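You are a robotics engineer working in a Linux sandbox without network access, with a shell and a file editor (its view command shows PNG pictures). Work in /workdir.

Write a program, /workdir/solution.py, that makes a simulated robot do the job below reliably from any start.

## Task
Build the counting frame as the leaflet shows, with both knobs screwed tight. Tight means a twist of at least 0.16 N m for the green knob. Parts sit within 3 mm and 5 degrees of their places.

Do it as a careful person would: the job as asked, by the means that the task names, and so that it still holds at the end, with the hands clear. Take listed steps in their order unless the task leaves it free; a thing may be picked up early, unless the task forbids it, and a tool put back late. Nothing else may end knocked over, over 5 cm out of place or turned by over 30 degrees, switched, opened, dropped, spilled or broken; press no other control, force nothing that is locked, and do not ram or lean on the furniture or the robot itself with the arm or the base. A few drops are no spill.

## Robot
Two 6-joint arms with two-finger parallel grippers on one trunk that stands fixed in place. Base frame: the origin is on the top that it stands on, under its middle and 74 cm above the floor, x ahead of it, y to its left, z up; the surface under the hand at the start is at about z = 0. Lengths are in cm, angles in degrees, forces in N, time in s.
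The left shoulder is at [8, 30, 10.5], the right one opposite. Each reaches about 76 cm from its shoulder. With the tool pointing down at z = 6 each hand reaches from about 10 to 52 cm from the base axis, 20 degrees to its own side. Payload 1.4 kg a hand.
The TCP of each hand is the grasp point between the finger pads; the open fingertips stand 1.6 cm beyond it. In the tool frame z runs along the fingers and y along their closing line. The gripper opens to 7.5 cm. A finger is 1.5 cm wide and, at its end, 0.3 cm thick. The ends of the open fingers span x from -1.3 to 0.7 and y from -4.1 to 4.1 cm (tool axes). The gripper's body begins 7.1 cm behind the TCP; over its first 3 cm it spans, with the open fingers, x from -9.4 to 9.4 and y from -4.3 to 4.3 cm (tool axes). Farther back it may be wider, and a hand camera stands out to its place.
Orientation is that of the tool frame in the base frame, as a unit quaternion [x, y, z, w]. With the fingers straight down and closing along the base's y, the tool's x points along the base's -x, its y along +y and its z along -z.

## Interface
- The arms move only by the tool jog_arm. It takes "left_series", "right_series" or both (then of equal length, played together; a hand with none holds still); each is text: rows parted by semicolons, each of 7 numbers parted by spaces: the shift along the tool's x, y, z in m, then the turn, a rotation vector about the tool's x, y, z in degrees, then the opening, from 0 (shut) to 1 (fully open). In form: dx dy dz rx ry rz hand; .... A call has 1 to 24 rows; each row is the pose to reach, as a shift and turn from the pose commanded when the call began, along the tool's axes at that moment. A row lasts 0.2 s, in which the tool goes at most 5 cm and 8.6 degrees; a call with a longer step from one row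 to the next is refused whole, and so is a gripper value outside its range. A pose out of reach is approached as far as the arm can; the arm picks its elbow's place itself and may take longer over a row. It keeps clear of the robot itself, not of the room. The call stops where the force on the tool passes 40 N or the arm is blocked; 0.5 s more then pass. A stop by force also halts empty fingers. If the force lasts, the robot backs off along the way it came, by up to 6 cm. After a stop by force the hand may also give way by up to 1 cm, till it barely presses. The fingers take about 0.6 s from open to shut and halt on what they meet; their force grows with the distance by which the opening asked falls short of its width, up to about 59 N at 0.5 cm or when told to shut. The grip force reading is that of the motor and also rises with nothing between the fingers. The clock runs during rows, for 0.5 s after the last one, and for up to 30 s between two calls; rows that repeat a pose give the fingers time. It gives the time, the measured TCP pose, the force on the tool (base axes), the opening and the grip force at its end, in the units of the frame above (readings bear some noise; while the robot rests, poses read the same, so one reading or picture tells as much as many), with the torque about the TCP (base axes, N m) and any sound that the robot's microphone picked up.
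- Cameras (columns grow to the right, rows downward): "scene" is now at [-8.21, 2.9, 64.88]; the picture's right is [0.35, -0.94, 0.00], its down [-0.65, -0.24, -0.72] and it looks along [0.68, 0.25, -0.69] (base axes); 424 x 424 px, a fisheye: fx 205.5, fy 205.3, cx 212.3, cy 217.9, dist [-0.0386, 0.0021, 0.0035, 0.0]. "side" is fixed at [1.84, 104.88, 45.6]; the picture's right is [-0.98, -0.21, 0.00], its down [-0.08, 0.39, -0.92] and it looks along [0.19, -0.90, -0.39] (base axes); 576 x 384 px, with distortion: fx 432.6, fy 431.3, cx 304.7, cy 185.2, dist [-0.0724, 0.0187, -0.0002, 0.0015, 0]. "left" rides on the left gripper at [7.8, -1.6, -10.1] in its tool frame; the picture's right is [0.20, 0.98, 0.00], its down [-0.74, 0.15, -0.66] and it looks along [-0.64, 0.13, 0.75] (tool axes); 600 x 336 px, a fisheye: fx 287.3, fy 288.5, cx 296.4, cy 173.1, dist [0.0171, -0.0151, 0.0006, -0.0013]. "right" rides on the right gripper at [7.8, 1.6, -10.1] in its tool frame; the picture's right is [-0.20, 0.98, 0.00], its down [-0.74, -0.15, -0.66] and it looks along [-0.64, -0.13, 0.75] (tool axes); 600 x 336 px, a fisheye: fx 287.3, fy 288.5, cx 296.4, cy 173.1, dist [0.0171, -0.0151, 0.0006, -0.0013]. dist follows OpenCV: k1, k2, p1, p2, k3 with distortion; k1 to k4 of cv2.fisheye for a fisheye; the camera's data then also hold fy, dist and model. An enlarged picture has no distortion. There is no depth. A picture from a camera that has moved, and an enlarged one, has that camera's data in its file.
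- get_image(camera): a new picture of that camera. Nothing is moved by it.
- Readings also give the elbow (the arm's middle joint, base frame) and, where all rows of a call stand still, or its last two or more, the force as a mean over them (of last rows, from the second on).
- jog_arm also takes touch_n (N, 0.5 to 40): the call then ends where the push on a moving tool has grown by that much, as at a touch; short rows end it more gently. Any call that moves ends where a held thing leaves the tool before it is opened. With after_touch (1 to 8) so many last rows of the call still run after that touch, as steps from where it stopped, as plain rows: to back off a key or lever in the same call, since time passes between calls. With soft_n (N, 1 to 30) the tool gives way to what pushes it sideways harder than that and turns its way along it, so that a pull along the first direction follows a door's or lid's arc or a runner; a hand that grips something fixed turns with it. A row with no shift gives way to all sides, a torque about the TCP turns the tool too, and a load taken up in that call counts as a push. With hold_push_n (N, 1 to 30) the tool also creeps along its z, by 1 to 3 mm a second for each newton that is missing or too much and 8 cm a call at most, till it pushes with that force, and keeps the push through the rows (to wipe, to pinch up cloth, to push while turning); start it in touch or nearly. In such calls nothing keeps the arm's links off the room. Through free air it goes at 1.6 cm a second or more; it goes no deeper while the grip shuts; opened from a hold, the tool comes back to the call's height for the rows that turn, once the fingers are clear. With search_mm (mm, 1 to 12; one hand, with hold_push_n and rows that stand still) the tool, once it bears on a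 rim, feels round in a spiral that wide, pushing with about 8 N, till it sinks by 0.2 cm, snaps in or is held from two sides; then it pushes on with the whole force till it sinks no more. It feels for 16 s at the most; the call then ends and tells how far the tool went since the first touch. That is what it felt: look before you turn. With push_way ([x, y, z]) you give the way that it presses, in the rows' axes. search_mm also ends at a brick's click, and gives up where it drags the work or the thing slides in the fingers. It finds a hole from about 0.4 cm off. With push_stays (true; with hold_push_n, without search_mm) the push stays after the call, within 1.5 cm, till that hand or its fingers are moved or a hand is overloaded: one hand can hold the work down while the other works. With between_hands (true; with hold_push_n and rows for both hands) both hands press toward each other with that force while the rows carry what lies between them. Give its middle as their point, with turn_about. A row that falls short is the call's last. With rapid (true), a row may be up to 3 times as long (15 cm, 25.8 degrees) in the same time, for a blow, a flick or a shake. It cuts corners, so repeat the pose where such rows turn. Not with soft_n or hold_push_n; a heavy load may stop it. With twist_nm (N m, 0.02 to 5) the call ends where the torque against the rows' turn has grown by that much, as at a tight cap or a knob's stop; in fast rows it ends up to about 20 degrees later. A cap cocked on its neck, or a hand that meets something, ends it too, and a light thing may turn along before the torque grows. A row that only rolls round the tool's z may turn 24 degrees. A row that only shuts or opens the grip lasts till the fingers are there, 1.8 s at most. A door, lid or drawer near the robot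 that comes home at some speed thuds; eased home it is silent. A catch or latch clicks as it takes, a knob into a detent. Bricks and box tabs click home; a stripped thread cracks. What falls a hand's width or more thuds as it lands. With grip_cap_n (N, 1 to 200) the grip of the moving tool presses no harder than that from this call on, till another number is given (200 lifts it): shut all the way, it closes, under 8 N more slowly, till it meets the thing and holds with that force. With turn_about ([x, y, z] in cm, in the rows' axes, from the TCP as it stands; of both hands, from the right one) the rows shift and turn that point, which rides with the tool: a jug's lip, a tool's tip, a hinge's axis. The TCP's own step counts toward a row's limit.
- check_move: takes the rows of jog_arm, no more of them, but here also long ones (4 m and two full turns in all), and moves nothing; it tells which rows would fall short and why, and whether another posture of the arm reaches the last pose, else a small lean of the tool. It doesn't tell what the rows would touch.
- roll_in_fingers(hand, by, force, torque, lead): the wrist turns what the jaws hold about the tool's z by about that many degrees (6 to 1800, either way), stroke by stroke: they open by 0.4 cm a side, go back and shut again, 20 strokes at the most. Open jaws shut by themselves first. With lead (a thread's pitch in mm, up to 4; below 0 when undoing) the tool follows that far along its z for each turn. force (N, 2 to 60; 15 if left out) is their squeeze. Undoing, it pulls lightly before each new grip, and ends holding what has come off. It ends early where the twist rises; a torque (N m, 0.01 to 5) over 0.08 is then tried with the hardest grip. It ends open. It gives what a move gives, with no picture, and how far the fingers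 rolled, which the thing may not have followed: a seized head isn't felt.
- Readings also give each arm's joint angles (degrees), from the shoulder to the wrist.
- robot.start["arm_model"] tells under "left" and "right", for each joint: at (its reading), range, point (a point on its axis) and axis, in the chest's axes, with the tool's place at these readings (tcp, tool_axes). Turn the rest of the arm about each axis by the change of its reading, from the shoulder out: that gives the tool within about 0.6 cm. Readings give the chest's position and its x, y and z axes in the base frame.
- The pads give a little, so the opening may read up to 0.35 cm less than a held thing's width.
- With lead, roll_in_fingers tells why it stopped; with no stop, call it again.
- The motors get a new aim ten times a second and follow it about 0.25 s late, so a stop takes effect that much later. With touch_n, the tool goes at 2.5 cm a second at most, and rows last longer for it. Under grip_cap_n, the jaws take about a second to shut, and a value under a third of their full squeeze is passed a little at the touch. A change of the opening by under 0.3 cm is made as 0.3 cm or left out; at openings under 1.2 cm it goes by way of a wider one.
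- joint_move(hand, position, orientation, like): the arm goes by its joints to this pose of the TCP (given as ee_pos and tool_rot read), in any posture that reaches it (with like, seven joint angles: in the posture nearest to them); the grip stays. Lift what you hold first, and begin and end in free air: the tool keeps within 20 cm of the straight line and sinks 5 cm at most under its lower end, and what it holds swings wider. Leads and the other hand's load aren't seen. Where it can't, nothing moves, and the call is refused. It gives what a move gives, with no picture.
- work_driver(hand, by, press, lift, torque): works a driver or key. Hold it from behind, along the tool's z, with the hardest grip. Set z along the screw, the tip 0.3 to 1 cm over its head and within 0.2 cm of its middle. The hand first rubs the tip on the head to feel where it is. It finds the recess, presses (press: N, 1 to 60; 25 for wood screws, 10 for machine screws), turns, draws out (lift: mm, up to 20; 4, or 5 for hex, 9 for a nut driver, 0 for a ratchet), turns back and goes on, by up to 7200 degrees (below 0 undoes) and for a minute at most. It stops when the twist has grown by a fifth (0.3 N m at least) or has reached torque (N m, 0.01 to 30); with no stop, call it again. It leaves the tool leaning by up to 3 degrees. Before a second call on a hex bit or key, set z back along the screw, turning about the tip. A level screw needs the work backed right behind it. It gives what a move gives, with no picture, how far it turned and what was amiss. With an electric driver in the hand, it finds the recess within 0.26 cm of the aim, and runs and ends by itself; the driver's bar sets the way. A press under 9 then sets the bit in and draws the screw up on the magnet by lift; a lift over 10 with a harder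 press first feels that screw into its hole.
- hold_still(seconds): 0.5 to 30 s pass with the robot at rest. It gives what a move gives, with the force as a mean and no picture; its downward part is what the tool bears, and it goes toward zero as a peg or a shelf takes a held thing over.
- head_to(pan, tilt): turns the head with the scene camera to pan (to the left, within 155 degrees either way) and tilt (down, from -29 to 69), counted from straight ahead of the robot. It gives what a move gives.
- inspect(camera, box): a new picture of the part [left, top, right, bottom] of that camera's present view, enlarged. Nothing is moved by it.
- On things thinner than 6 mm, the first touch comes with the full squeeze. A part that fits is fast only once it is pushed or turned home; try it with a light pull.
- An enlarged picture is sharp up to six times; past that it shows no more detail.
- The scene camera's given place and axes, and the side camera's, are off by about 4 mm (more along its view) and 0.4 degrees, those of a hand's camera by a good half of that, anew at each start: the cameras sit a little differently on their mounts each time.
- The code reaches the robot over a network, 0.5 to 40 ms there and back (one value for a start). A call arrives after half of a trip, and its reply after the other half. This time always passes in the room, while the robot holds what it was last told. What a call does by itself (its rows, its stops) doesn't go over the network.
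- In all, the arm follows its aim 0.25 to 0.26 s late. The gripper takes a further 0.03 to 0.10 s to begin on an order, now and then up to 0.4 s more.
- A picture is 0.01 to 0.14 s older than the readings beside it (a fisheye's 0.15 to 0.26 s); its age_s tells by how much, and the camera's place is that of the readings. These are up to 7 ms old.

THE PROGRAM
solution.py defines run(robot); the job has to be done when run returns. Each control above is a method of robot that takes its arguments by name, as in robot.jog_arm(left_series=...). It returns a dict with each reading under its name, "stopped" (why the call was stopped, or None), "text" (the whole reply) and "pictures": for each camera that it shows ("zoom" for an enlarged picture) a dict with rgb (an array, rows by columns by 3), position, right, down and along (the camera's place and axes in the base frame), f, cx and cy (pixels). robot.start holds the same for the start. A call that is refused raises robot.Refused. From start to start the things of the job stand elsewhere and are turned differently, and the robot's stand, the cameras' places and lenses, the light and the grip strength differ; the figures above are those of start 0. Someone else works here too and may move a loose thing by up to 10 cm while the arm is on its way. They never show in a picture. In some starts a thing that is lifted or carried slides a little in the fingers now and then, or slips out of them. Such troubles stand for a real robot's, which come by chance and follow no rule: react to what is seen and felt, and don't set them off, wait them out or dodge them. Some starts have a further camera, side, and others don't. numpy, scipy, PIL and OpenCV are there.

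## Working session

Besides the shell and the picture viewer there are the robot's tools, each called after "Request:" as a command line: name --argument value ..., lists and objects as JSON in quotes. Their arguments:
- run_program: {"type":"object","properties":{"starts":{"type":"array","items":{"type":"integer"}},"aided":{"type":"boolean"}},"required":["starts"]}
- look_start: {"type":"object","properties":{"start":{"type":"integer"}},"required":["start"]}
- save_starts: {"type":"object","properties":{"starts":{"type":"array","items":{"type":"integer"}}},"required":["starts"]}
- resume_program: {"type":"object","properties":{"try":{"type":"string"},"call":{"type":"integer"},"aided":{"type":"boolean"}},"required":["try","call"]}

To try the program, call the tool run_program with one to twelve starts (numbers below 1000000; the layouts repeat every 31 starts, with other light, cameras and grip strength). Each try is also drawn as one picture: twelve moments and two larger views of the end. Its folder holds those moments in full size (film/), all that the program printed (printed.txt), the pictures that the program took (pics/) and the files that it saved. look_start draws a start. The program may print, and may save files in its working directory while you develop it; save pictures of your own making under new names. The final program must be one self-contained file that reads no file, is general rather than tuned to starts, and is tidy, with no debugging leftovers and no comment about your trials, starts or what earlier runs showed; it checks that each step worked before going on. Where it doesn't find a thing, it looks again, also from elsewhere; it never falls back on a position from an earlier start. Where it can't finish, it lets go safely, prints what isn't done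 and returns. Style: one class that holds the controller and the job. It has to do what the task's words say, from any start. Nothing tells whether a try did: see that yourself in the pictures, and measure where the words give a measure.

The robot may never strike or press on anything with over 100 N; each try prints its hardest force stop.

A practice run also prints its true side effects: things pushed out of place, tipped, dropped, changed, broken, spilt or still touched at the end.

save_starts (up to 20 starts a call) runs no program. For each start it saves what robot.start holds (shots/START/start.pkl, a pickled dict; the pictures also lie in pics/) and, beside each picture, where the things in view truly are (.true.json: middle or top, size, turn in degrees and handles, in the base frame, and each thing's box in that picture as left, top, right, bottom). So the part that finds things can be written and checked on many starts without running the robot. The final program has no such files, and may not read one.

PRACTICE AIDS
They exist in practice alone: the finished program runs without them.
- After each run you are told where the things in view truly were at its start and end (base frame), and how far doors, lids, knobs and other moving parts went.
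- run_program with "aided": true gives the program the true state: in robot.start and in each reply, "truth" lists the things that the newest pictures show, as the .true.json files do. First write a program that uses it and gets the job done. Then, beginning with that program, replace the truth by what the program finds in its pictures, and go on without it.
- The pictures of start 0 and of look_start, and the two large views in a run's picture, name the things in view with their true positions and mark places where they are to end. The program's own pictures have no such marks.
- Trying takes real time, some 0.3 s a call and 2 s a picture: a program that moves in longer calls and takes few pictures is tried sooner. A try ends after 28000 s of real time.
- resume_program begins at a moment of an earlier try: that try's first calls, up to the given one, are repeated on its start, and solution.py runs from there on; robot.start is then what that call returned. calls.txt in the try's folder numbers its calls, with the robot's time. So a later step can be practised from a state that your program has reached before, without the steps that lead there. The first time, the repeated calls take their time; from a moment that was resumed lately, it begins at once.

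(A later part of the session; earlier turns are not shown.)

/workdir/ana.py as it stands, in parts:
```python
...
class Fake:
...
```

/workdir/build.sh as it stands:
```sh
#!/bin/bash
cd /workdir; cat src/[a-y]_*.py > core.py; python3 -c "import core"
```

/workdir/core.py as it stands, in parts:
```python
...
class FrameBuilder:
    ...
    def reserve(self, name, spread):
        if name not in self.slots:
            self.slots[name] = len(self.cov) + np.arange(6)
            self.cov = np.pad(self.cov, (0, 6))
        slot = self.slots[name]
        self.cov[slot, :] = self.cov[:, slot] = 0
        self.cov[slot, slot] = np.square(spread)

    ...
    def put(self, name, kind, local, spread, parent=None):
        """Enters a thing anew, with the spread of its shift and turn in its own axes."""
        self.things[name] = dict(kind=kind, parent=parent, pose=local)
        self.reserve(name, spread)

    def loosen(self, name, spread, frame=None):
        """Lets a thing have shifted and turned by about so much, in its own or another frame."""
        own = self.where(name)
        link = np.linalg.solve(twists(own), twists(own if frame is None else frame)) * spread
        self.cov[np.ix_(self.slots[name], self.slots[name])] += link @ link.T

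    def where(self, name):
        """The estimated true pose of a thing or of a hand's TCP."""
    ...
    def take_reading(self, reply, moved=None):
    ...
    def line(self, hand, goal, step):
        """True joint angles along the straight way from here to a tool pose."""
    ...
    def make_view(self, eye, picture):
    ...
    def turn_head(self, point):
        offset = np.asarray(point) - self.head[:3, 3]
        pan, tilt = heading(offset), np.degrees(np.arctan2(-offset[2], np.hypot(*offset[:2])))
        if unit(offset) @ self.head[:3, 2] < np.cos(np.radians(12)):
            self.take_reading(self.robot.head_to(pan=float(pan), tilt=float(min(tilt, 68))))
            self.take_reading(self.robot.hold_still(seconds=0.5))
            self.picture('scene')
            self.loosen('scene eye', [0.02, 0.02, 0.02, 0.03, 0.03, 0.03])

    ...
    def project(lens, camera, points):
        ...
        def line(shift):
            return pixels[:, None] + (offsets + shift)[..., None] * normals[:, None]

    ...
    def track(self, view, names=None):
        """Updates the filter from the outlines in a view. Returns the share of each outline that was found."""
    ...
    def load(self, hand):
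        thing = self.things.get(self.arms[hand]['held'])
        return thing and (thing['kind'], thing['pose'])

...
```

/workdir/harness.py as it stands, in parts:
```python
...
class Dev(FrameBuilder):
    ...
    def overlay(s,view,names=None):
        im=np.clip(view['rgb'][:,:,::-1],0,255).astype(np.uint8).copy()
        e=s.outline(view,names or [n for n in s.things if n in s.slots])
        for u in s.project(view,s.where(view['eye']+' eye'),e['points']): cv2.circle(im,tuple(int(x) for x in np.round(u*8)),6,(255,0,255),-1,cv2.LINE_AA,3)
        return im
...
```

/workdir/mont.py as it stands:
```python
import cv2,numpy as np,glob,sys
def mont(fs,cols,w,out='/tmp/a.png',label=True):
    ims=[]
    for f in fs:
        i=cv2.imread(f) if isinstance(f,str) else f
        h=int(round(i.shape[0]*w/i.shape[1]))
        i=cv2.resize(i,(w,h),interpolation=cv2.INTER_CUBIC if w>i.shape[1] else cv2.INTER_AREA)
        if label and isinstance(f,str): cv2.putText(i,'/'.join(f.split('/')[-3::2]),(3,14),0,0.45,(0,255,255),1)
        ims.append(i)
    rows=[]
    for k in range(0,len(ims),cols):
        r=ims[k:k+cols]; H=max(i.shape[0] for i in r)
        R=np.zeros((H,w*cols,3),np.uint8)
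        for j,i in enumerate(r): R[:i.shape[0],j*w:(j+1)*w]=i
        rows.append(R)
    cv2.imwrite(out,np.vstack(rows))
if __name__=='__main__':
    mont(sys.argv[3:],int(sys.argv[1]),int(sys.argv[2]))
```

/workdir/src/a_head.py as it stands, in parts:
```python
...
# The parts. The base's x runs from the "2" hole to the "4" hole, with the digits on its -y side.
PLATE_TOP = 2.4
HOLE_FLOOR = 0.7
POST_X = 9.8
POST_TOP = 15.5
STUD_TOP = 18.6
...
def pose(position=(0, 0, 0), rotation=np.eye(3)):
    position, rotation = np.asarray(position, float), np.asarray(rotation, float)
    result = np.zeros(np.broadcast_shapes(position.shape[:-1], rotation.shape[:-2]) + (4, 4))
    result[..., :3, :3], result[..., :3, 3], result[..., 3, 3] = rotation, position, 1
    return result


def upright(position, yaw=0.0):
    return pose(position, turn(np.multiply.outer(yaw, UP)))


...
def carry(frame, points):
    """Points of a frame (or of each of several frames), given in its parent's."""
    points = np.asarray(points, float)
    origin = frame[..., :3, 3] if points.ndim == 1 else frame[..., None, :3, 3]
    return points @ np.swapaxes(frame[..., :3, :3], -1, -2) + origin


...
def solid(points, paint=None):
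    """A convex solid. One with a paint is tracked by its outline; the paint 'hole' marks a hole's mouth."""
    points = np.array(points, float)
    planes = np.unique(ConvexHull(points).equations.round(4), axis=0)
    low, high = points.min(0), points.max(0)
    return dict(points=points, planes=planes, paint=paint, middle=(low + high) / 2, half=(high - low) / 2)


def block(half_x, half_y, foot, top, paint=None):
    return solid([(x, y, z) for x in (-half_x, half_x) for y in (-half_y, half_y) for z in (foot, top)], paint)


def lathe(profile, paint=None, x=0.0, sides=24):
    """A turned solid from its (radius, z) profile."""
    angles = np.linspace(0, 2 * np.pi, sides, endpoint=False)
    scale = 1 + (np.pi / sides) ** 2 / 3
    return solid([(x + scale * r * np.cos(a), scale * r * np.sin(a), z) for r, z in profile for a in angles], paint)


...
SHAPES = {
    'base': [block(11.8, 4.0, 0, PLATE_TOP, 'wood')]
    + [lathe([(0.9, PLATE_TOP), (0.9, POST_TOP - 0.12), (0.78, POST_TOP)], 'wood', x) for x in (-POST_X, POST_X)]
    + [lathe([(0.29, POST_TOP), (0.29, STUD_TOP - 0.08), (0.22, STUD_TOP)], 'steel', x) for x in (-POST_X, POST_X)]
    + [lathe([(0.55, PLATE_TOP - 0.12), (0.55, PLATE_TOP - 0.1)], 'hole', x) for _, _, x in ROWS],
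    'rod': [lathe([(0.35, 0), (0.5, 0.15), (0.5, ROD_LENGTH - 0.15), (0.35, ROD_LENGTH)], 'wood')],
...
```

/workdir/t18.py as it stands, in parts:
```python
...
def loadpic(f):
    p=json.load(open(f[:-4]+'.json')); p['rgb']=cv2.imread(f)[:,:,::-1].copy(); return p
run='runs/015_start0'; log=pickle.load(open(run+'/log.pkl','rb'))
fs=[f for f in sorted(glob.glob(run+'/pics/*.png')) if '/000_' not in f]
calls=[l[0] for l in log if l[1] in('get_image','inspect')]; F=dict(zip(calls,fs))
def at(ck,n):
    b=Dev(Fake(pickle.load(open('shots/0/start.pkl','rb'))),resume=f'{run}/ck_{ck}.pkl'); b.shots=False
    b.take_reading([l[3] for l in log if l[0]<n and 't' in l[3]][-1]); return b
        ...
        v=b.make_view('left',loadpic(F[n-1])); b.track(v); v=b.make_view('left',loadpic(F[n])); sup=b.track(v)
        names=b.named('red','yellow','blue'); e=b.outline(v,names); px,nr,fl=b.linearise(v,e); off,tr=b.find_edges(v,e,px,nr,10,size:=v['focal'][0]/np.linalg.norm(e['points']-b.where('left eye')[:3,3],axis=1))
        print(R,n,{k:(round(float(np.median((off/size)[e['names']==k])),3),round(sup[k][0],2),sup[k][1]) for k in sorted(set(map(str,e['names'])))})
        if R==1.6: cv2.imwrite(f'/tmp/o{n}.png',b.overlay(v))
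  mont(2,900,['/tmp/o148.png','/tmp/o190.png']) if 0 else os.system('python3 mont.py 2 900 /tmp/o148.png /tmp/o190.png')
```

Request:
resume_program --try "015_start0" --call 139 --aided true

```text
start 0: the program ran to its end; ended at 308 s after 78 calls; force stops 0; side effects: cf knob0 is still touched; picture: runs/017_start0/film.png
truly, at the start (base frame, cm): counting frame base middle [20.0, -1.2, 9.3], turned 74.0 degrees; wooden rod middle [36.1, 1.7, 8.5], turned -99.0 degrees; wooden rod middle [35.4, -2.8, 8.5], turned -99.0 degrees; wooden rod middle [34.8, -7.2, 8.5], turned -99.0 degrees; red wooden bead middle [24.2, 50.7, 1.8], turned -105.0 degrees; red wooden bead middle [16.4, 46.1, 1.8], turned -105.0 degrees; yellow wooden bead middle [19.7, 58.5, 1.8], turned -105.0 degrees; yellow wooden bead middle [28.8, 42.9, 1.8], turned -105.0 degrees; yellow wooden bead middle [25.9, 56.9, 1.8], turned -105.0 degrees; blue wooden bead middle [18.1, 52.3, 1.8], turned -105.0 degrees; blue wooden bead middle [22.6, 44.5, 1.8], turned -105.0 degrees; blue wooden bead middle [32.1, 55.2, 1.8], turned -105.0 degrees; blue wooden bead middle [30.4, 49.0, 1.8], turned -105.0 degrees; top rail middle [37.8, 20.9, 0.9], turned -75.0 degrees; green knob middle [16.0, 20.3, 1.2], turned 100.0 degrees; green knob middle [37.0, -17.0, 1.2], turned 162.0 degrees
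truly, at the end (base frame, cm): counting frame base middle [20.0, -1.2, 9.3], turned 74.0 degrees; wooden rod middle [18.6, -6.0, 8.7], turned -130.0 degrees; wooden rod middle [20.0, -1.2, 8.7], turned -115.0 degrees; wooden rod middle [21.4, 3.6, 8.7], turned -70.0 degrees; red wooden bead middle [24.2, 50.7, 1.8], turned -105.0 degrees; red wooden bead middle [16.4, 46.1, 1.8], turned -105.0 degrees; yellow wooden bead middle [19.7, 58.5, 1.8], turned -105.0 degrees; yellow wooden bead middle [28.8, 42.9, 1.8], turned -105.0 degrees; yellow wooden bead middle [25.9, 56.9, 1.8], turned -105.0 degrees; blue wooden bead middle [18.1, 52.3, 1.8], turned -105.0 degrees; blue wooden bead middle [22.6, 44.5, 1.8], turned -105.0 degrees; blue wooden bead middle [32.1, 55.2, 1.8], turned -105.0 degrees; blue wooden bead middle [30.4, 49.0, 1.8], turned -105.0 degrees; top rail middle [20.0, -1.2, 16.7], turned -106.0 degrees; green knob middle [11.5, 71.1, 42.1], turned 52.0 degrees; green knob middle [37.0, -17.0, 1.2], turned 162.0 degrees
 (0.76, 185)}
  poised rail: true [19.9, -1.0, 20.4] yaw -106.0 tilt 1 | est-true [-0.04  0.   -0.26] lean 1.4 |  est-true [ 0.   -0.02 -0.  ] lean 0.0
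  [186] nod short 0.19 [-0.13  3.06  0.15  0.42 -0.32 -0.09] F [-3.5, 4.1, -1.7]
== entered: call 186 t=267.1
  [187] see left f287 moved [ 0.02 -0.01  0.01] {'rail': (0.51, 71), 'base': (0.92, 14)}
rail: true [20.0, -1.3, 18.6] yaw -106.0 tilt 2 | est-true [-0.02  0.02 -0.25] lean 2.1
  [188] glide [ 0.   -0.    0.17] rot [-0.04 -0.15  0.02] F [3.4, -3.7, 4.1]
  [189] see left f287 moved [ 0.06 -0.   -0.06] {'rail': (0.5, 69), 'base': (0.72, 24)}
rail: true [20.0, -1.3, 16.7] yaw -106.0 tilt 0 | est-true [-0.03  0.04 -0.23] lean 0.1
  [191] glide [-0.02 -0.19  0.11] rot [-0.47 -0.14  0.06] F [-0.1, -1.2, -2.4]
  [192] see left f287 moved [ 0.05 -0.09  0.09] {'rail': (0.47, 75), 'base': (0.71, 19)}
rail: true [20.0, -1.2, 16.7] yaw -106.0 tilt 0 | est-true [-0.02 -0.07 -0.25] lean 0.1
== rail on: call 192 t=272.0
[2.44 2.46 2.47  inf  inf]
TAKE left knob 1 [16.07 20.59  2.01] tilt 14
  [193] travel left [-0.1  -0.23  0.1 ] rot [-0.39 -0.26  0.6 ] [ 48. -35. 139.  64.  80. -60.] 1.3
  [194] see left f287 moved [-0.15 -0.25  0.15] {'knob 1': (0.34, 29), 'base': (0.54, 49)}
  [197] settle x2 0.09 -> 0.02 [-0.    4.38  0.17 -0.01 -0.04 -0.07]
  [198] see left f287 moved [-0.02 -0.2   0.12] {'knob 1': (0.51, 36), 'base': (0.37, 44)}
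  [199] see left f1149 moved [-0.02 -0.03 -0.  ] {'knob 1': (0.4, 146)}
  [203] see scene f1183 moved [-0. -0. -0.] {'base': (0.81, 27)}
  [205] settle x1 0.22 -> 0.02 [-0.02  3.73  0.16 -0.12 -0.04  0.08]
  [206] see left f287 moved [ 0.02 -0.05  0.03] {'knob 1': (0.51, 36), 'base': (0.41, 41)}
  [207] see left f1168 moved [-0.01 -0.02  0.  ] {'knob 1': (0.41, 147)}
  [208] see scene f1183 moved [ 0. -0. -0.] {'base': (0.81, 27)}
  poised knob 1: true [16.0, 20.3, 1.2] yaw 100.0 tilt 0 | est-true [-0.04 -0.11  0.  ] lean 0.0 |  est-true [-0.   -0.03 -0.  ] lean 0.0
  [209] nod short 0.01 [-0.56  3.66  0.05  0.13 -0.45 -0.43] F [-1.2, 0.0, -0.6]
  [211] glide [-0.03  0.13 -0.04] rot [0.27 0.24 0.09] F [0.4, -0.7, -2.9]
  [212] see left f287 moved [ 0.03 -0.02 -0.01] {'knob 1': (0.55, 28), 'base': (0.56, 40)}
  width 2.68 grip [-0.12 -0.01  0.97] knob 1: true [15.8, 20.4, 4.3] yaw 100.0 tilt 0 | est-true [ 0.07 -0.12 -0.16] lean 0.1
== knob held: call 212 t=296.1
  [215] travel left [-0.07 -0.   -0.24] rot [-0.69  0.04  0.17] [-68. -15. 128. -69. 122. -29.] 8.7
time 96.90443849563599
```

```bash
cd /workdir/runs/017_start0; python3 ../../mont.py 3 600 rail_zoom.png knob_zoom.png ov_0150_left.jpg ov_0154_scene.jpg ov_0207_left.jpg ov_0185_scene.jpg; sed -n 15,45p printed.txt | cut -c1-170
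```

```text
== rail held: call 157 t=211.1
  [159] travel left [ 0.34  0.54 -0.83] rot [-2.07  0.85  0.17] [-68. -15. 128. -68. 122. -30.] 6.3
  [164] travel left [-0.07  0.18  0.01] rot [0.61 0.14 0.17] [ 63.   8.  72.  75.  73. -43.] 10.0
  [165] see left f287 moved [0.18 0.   0.  ] {'rail': (0.51, 71), 'base': (0.91, 12)}
  [170] settle x4 0.13 -> 0.08 [-0.04  1.14  0.16 -0.    0.06  0.07]
  [171] see left f287 moved [-0.14 -0.06 -0.04] {'rail': (0.54, 71), 'base': (0.9, 11)}
  [172] see left f196 moved [-0.    0.01 -0.01] {'rail': (0.54, 85), 'base': (0.97, 27)}
  [176] see scene f666 moved [ 0.01 -0.04 -0.05] {'rail': (0.75, 111), 'base': (0.77, 182)}
  [177] settle x1 0.24 -> 0.05 [-0.08  1.19  0.19 -0.08 -0.11 -0.25]
  [178] see left f287 moved [-0.02 -0.02  0.01] {'rail': (0.54, 71), 'base': (0.92, 12)}
  [179] see left f198 moved [-0.01 -0.    0.  ] {'rail': (0.54, 86), 'base': (0.96, 27)}
  [180] see scene f666 moved [0.02 0.   0.  ] {'rail': (0.77, 111), 'base': (0.77, 183)}
  [182] settle x2 0.10 -> 0.05 [ 0.13  1.26  0.06 -0.07  0.09  0.1 ]
  [183] see left f287 moved [ 0.01  0.01 -0.02] {'rail': (0.54, 71), 'base': (0.89, 12)}
  [184] see left f308 moved [-0.01  0.   -0.01] {'rail': (0.56, 100), 'base': (0.94, 26)}
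  [185] see scene f667 moved [ 0.02 -0.    0.  ] {'rail': (0.78, 111), 'base': (0.76, 185)}
  poised rail: true [19.9, -1.0, 20.4] yaw -106.0 tilt 1 | est-true [-0.04  0.   -0.26] lean 1.4 |  est-true [ 0.   -0.02 -0.  ] lean 0.0
  [186] nod short 0.19 [-0.13  3.06  0.15  0.42 -0.32 -0.09] F [-3.5, 4.1, -1.7]
== entered: call 186 t=267.1
  [187] see left f287 moved [ 0.02 -0.01  0.01] {'rail': (0.51, 71), 'base': (0.92, 14)}
rail: true [20.0, -1.3, 18.6] yaw -106.0 tilt 2 | est-true [-0.02  0.02 -0.25] lean 2.1
  [188] glide [ 0.   -0.    0.17] rot [-0.04 -0.15  0.02] F [3.4, -3.7, 4.1]
  [189] see left f287 moved [ 0.06 -0.   -0.06] {'rail': (0.5, 69), 'base': (0.72, 24)}
rail: true [20.0, -1.3, 16.7] yaw -106.0 tilt 0 | est-true [-0.03  0.04 -0.23] lean 0.1
  [191] glide [-0.02 -0.19  0.11] rot [-0.47 -0.14  0.06] F [-0.1, -1.2, -2.4]
  [192] see left f287 moved [ 0.05 -0.09  0.09] {'rail': (0.47, 75), 'base': (0.71, 19)}
rail: true [20.0, -1.2, 16.7] yaw -106.0 tilt 0 | est-true [-0.02 -0.07 -0.25] lean 0.1
== rail on: call 192 t=272.0
[2.44 2.46 2.47  inf  inf]
TAKE left knob 1 [16.07 20.59  2.01] tilt 14
  [193] travel left [-0.1  -0.23  0.1 ] rot [-0.39 -0.26  0.6 ] [ 48. -35. 139.  64.  80. -60.] 1.3[ WARN:0@0.029] global loadsave.cpp:275 findDecoder imread_('ov_0150_left.jpg'): can't open/read file: check file path/integrity
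Traceback (most recent call last):
  File "/workdir/runs/017_start0/../../mont.py", line 18, in <module>
    mont(sys.argv[3:],int(sys.argv[1]),int(sys.argv[2]))
    ~~~~^^^^^^^^^^^^^^^^^^^^^^^^^^^^^^^^^^^^^^^^^^^^^^^^
  File "/workdir/runs/017_start0/../../mont.py", line 6, in mont
    h=int(round(i.shape[0]*w/i.shape[1]))
                ^^^^^^^
AttributeError: 'NoneType' object has no attribute 'shape'
```

View /tmp/a.png

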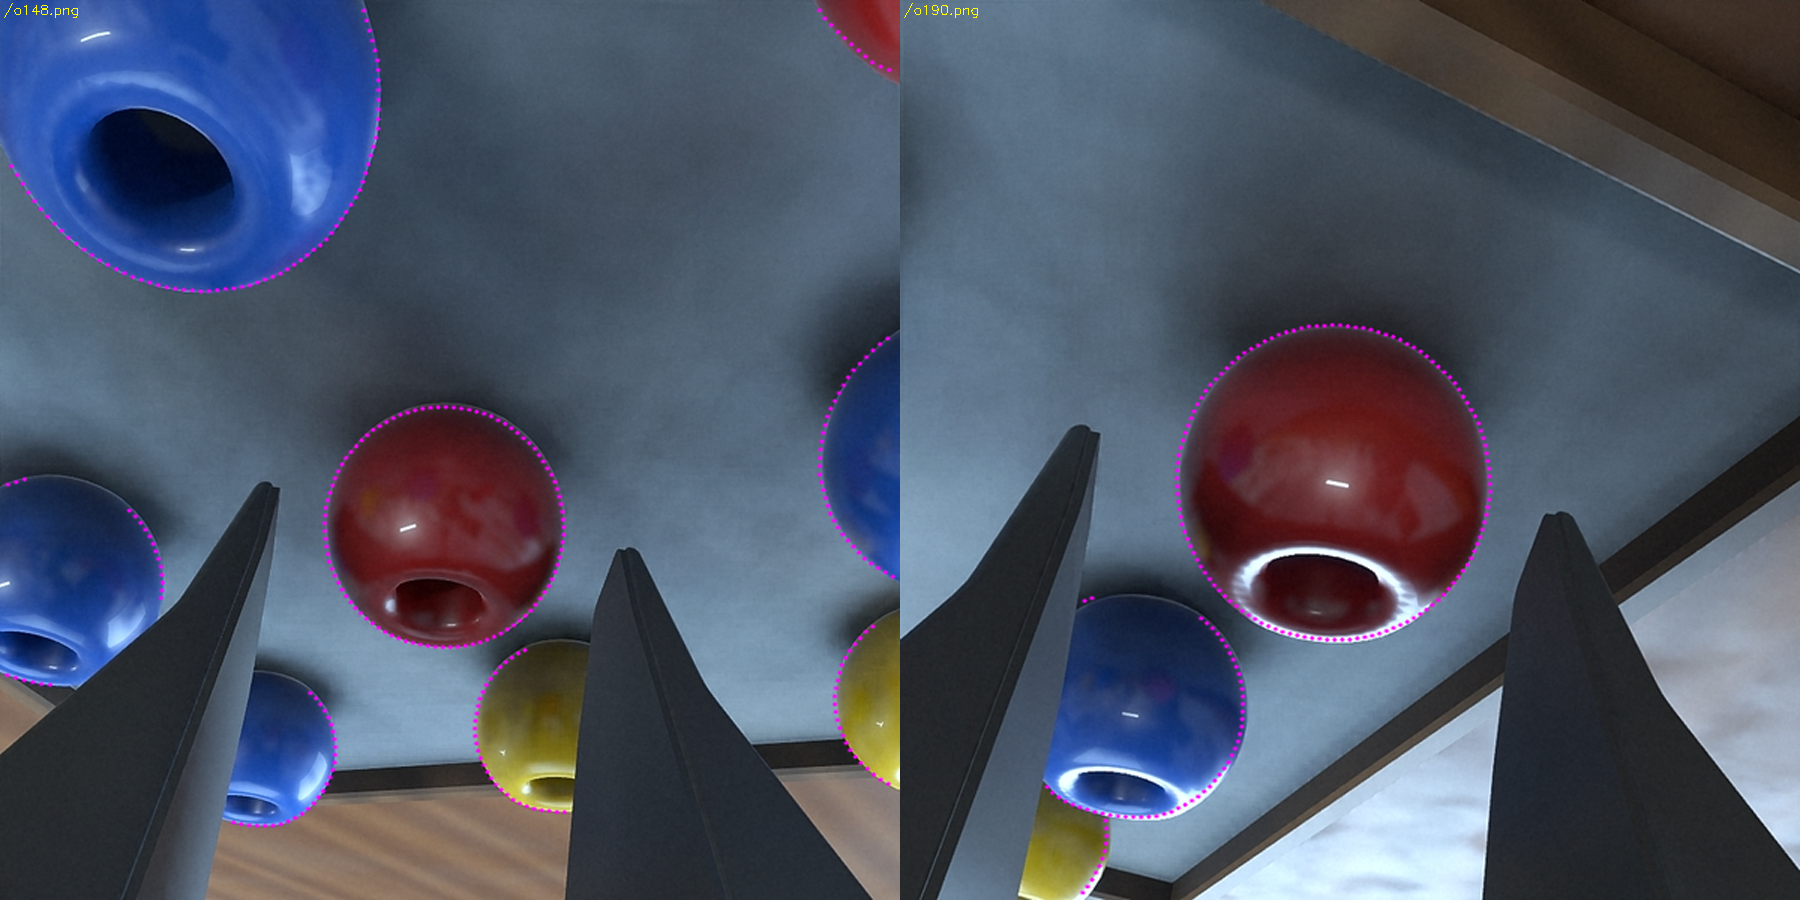

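```bash
cd /workdir/runs/017_start0; ls ov_* | tr '\n' ' '; python3 ../../mont.py 3 600 rail_zoom.png knob_zoom.png $(ls ov_014[6-9]_left.jpg | tail -1) ov_0207_left.jpg ov_0185_scene.jpg ov_0192_left.jpg
```

```text
ov_0144_left.jpg ov_0148_left.jpg ov_0149_left.jpg ov_0153_scene.jpg ov_0157_left.jpg ov_0165_left.jpg ov_0171_left.jpg ov_0172_left.jpg ov_0176_scene.jpg ov_0178_left.jpg ov_0179_left.jpg ov_0180_scene.jpg ov_0183_left.jpg ov_0184_left.jpg ov_0185_scene.jpg ov_0187_left.jpg ov_0189_left.jpg ov_0192_left.jpg ov_0194_left.jpg ov_0198_left.jpg ov_0199_left.jpg ov_0203_scene.jpg ov_0206_left.jpg ov_0207_left.jpg ov_0208_scene.jpg ov_0212_left.jpg 
```

View /tmp/a.png

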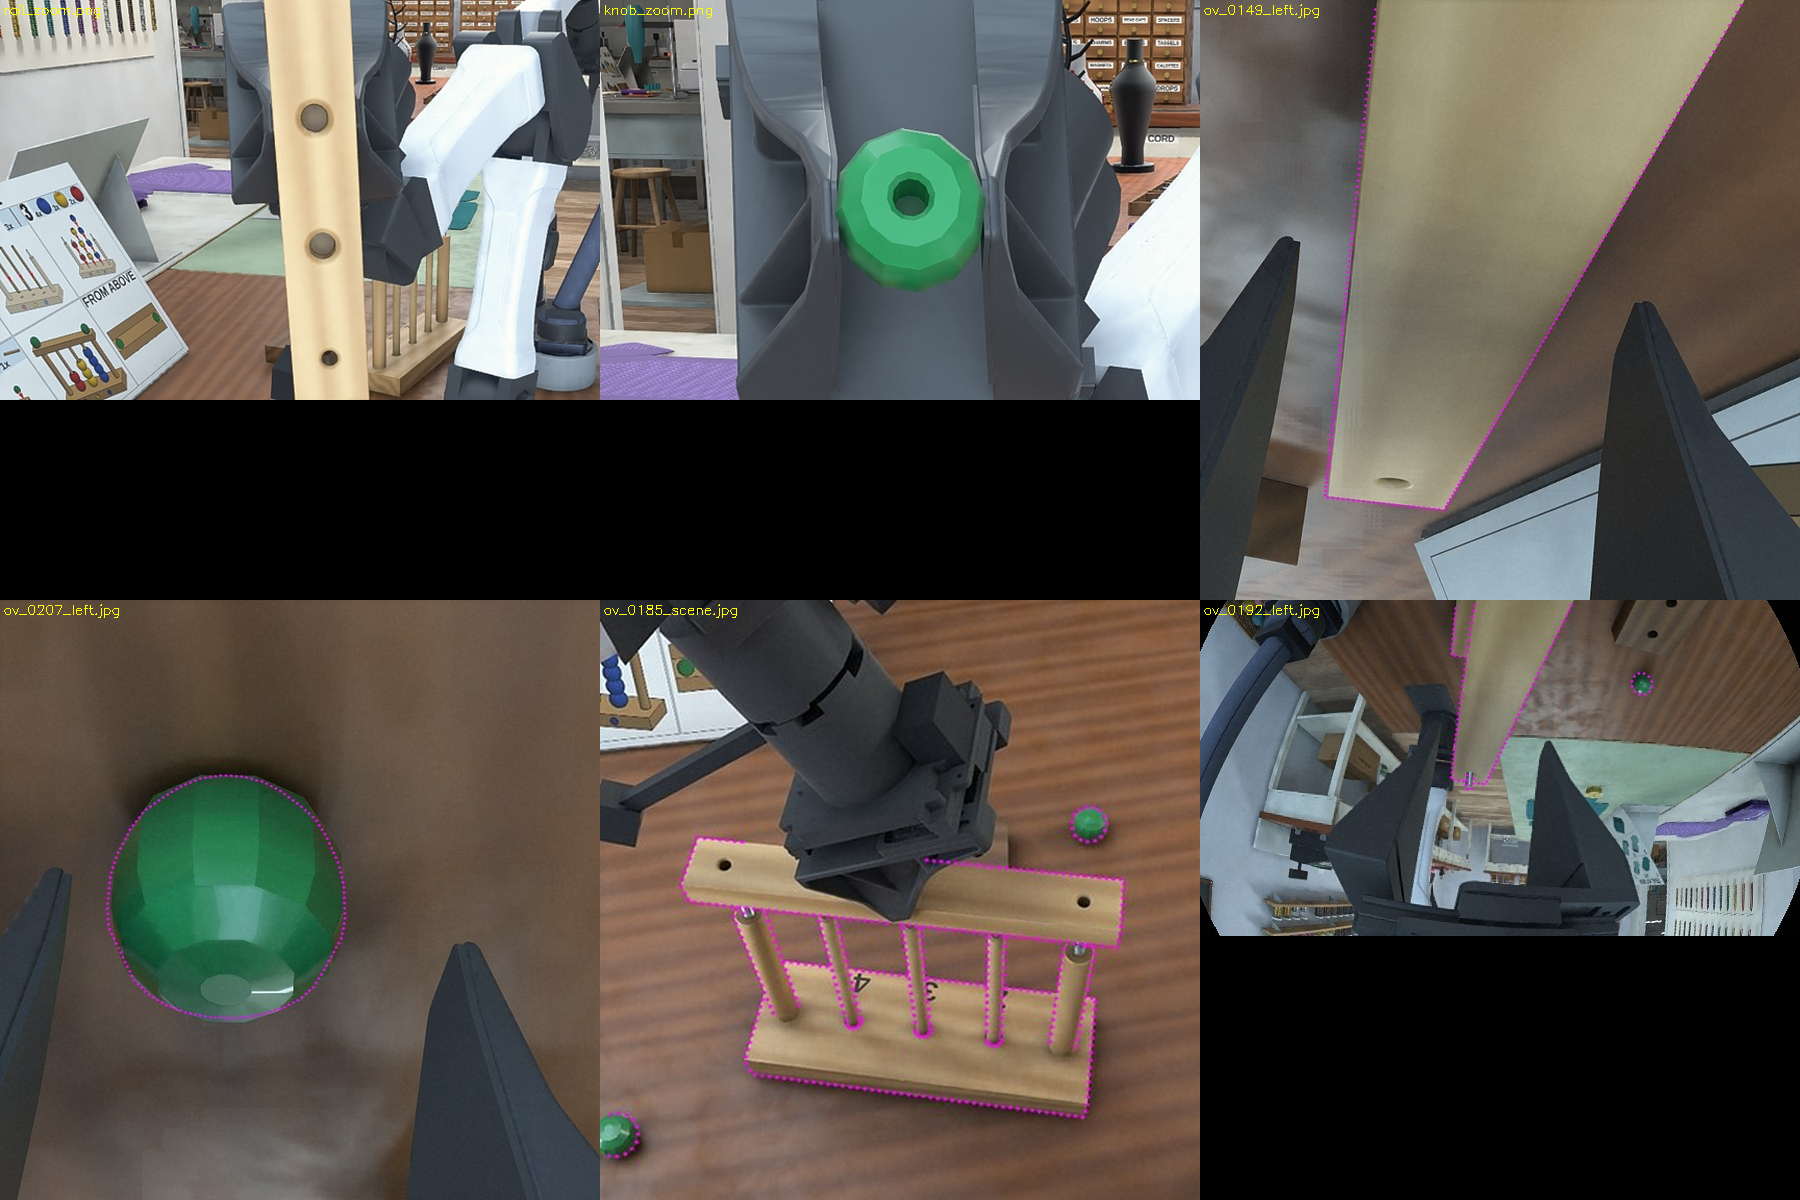

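```bash
cd /workdir; cat > t20.py <<'EOF'
from t18 import *
def base(pt,post,stud=18.6):
    return ([block(11.8, 4.0, 0, pt, 'wood')]+ [lathe([(0.9, pt), (0.9, post - 0.12), (0.78, post)], 'wood', x) for x in (-POST_X, POST_X)]
    + [lathe([(0.29, post), (0.29, stud - 0.08), (0.22, stud)], 'steel', x) for x in (-POST_X, POST_X)]
    + [lathe([(0.55, pt - 0.12), (0.55, pt - 0.1)], 'hole', x) for _, _, x in ROWS])
tr=json.load(open('shots/0/pics/000_scene.true.json'))['things']
for pt,post in ((2.4,15.5),(2.6,15.7),(2.8,15.5),(2.8,15.85),(3.0,15.85)):
    core.SHAPES['base']=base(pt,post); line=[]
    for n,eye in ((36,'scene'),(90,'scene'),(169,'scene'),(212,'scene'),(31,'left'),(85,'left'),(32,'left'),(132,'right'),(133,'right'),(165,'left'),(208,'left')):
        b=at(60 if n<=60 else 101 if n<102 else 139,n); b.put('base','base',upright([20,-1.2,0],74),[0]*6)
        for i in (1,2,3):
            if n>[60,101,139][i-1]: b.put(f'rod {i}','rod',pose([5*i-10,0,.7]),[0,0,0,.3,.3,0],'base')
        names=['base']+[f'rod {i}' for i in (1,2,3) if n>[60,101,139][i-1]]
        p=loadpic(F[n]); v=b.make_view(eye,p)
        if eye=='scene': b.head=v['given']; b.loosen('scene eye',[.3,.3,.3,.2,.2,.2])
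        else: b.reserve((eye,'play'),[.6]*6)
        b.track(v,names); sup=b.track(v,names); line.append(round(sup['base'][0],2))
        if (pt,post)==(2.8,15.85): cv2.imwrite(f'/tmp/o{n}.png',b.overlay(v,names))
    print(pt,post,line,np.mean(line))
os.system('python3 mont.py 3 600 /tmp/o36.png /tmp/o90.png /tmp/o212.png /tmp/o32.png /tmp/o133.png /tmp/o165.png')
EOF
python3 t20.py
```

```text
2.4 15.5 [0.78, 0.8, 0.74, 0.72, 0.62, 0.63, 0.73, 0.68, 0.77, 0.57, 0.57] 0.6918181818181819
2.6 15.7 [0.8, 0.8, 0.75, 0.73, 0.63, 0.66, 0.74, 0.67, 0.77, 0.58, 0.58] 0.700909090909091
2.8 15.5 [0.78, 0.77, 0.74, 0.71, 0.64, 0.67, 0.74, 0.68, 0.77, 0.58, 0.57] 0.6954545454545454
2.8 15.85 [0.79, 0.78, 0.75, 0.72, 0.63, 0.71, 0.74, 0.67, 0.77, 0.58, 0.58] 0.7018181818181819
3.0 15.85 [0.66, 0.65, 0.71, 0.69, 0.63, 0.69, 0.73, 0.66, 0.77, 0.58, 0.58] 0.6681818181818181
```

View /tmp/a.png

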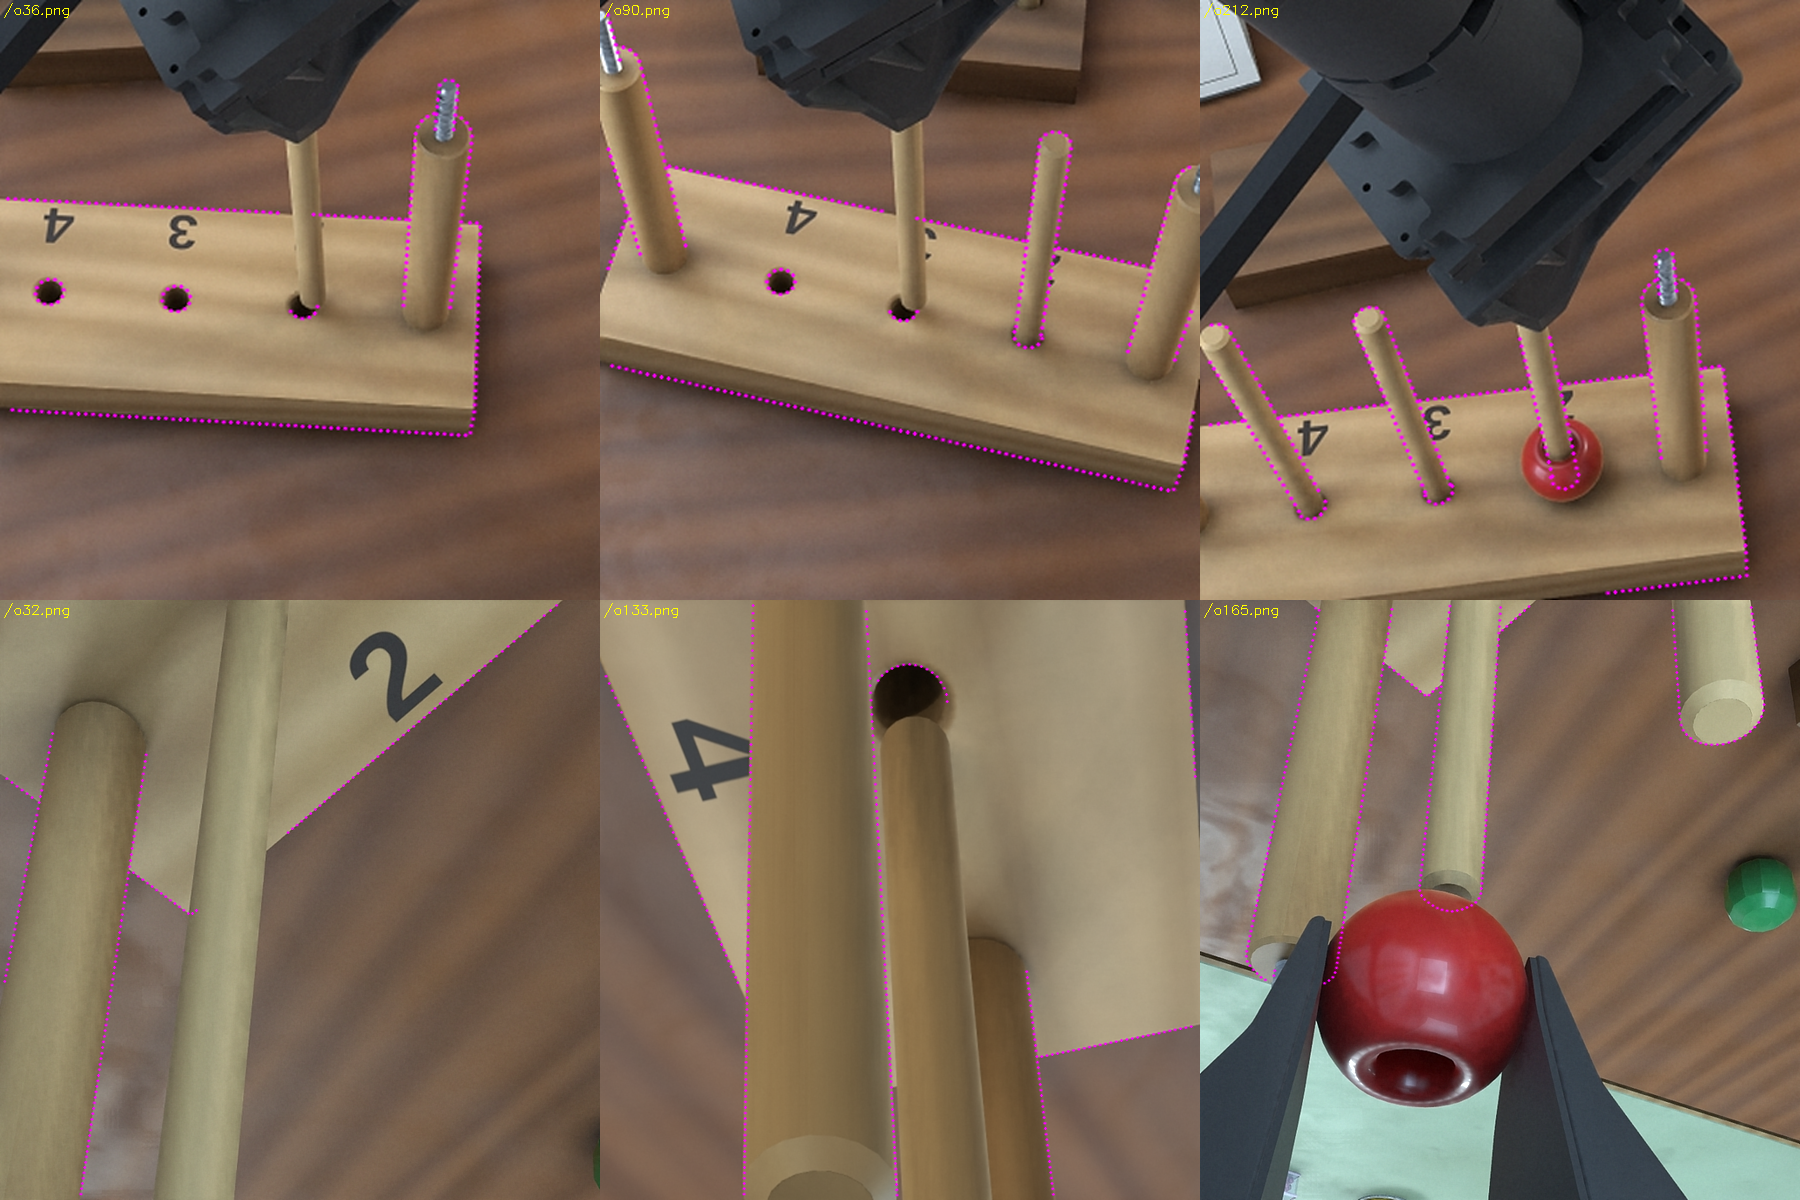

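```bash
cd /workdir; sed -i 's/^PLATE_TOP = 2.4/PLATE_TOP = 2.8/; s/^POST_TOP = 15.5/POST_TOP = 15.8/' src/a_head.py; ./build.sh; cat > t21.py <<'EOF'
from harness import *
from ana import Fake
import glob
from t18 import loadpic
run='runs/017_start0'; log=pickle.load(open(run+'/log.pkl','rb'))
fs=[f for f in sorted(glob.glob(run+'/pics/*.png')) if '/000_' not in f]
calls=[l[0] for l in log if l[1] in('get_image','inspect')]; F=dict(zip(calls[::-1],fs[::-1]))
b=Dev(Fake(pickle.load(open('shots/0/start.pkl','rb'))),resume=f'{run}/ck_192.pkl'); b.shots=False
b.take_reading([l[3] for l in log if l[0]<207 and 't' in l[3]][-1],'left')
prof=eval(sys.argv[1])
ang=np.radians(np.arange(12)*30.+float(sys.argv[2]))
core.SHAPES['knob']=[solid([(r*np.cos(a),r*np.sin(a),z) for r,z in prof for a in ang],'green')]
b.put('knob 1','knob',upright([16,20.3,1.2],100),[.1,.1,0,0,0,0])
for n in (206,207): v=b.make_view('left',loadpic(F[n])); print(b.track(v))
im=cv2.resize(np.clip(v['rgb'][:,:,::-1]*1.6,0,255).astype(np.uint8),None,fx=3,fy=3,interpolation=cv2.INTER_CUBIC)
P=carry(b.where('knob 1'),core.SHAPES['knob'][0]['points'])
for u in b.project(v,b.where('left eye'),P): cv2.circle(im,tuple(int(x) for x in u*3+1),3,(255,0,255),-1)
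c=(b.project(v,b.where('left eye'),b.where('knob 1')[:3,3])*3).astype(int)
cv2.imwrite('/tmp/k1.png',im[c[1]-450:c[1]+450,c[0]-450:c[0]+450])
z=cv2.imread(run+'/knob_zoom.png'); h,w=z.shape[:2]; print(z.shape); cv2.imwrite('/tmp/k2.png',z[int(h*.28):int(h*.78),int(w*.35):int(w*.683)])
os.system('python3 mont.py 2 900 /tmp/k1.png /tmp/k2.png')
EOF
python3 t21.py "[(0.92,-1.2),(1.35,-0.55),(1.4,0.35),(1.15,0.9),(0.75,1.2)]" 0
```

```text
{'base': (0.4176617685491679, 41), 'knob 1': (0.6804838022265279, 37)}
{'knob 1': (0.5599505294711068, 150)}
(384, 576, 3)
```

View /tmp/a.png

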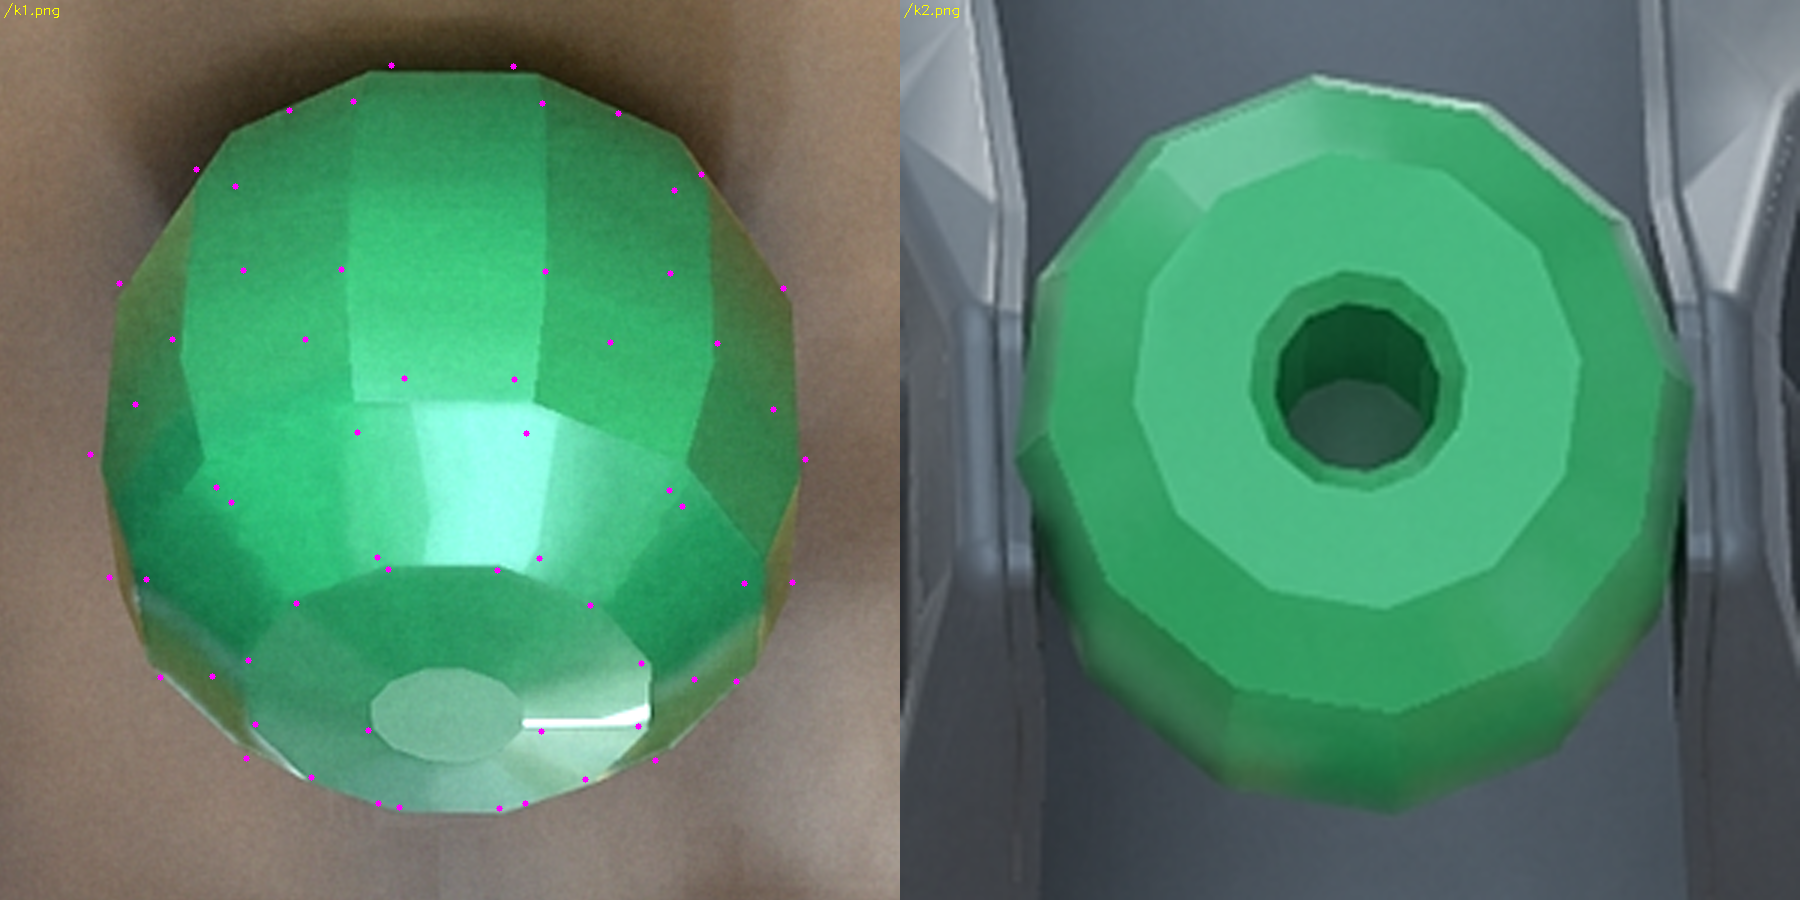

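```bash
cd /workdir; python3 t21.py "[(0.9,-1.2),(1.3,-0.8),(1.4,-0.3),(1.4,0.3),(1.26,0.75),(0.78,1.13),(0.3,1.2)]" 0
```

```text
{'knob 1': (0.5974947941716495, 37), 'base': (0.4127932384145418, 41)}
{'knob 1': (0.5832856629292026, 151)}
(384, 576, 3)
```

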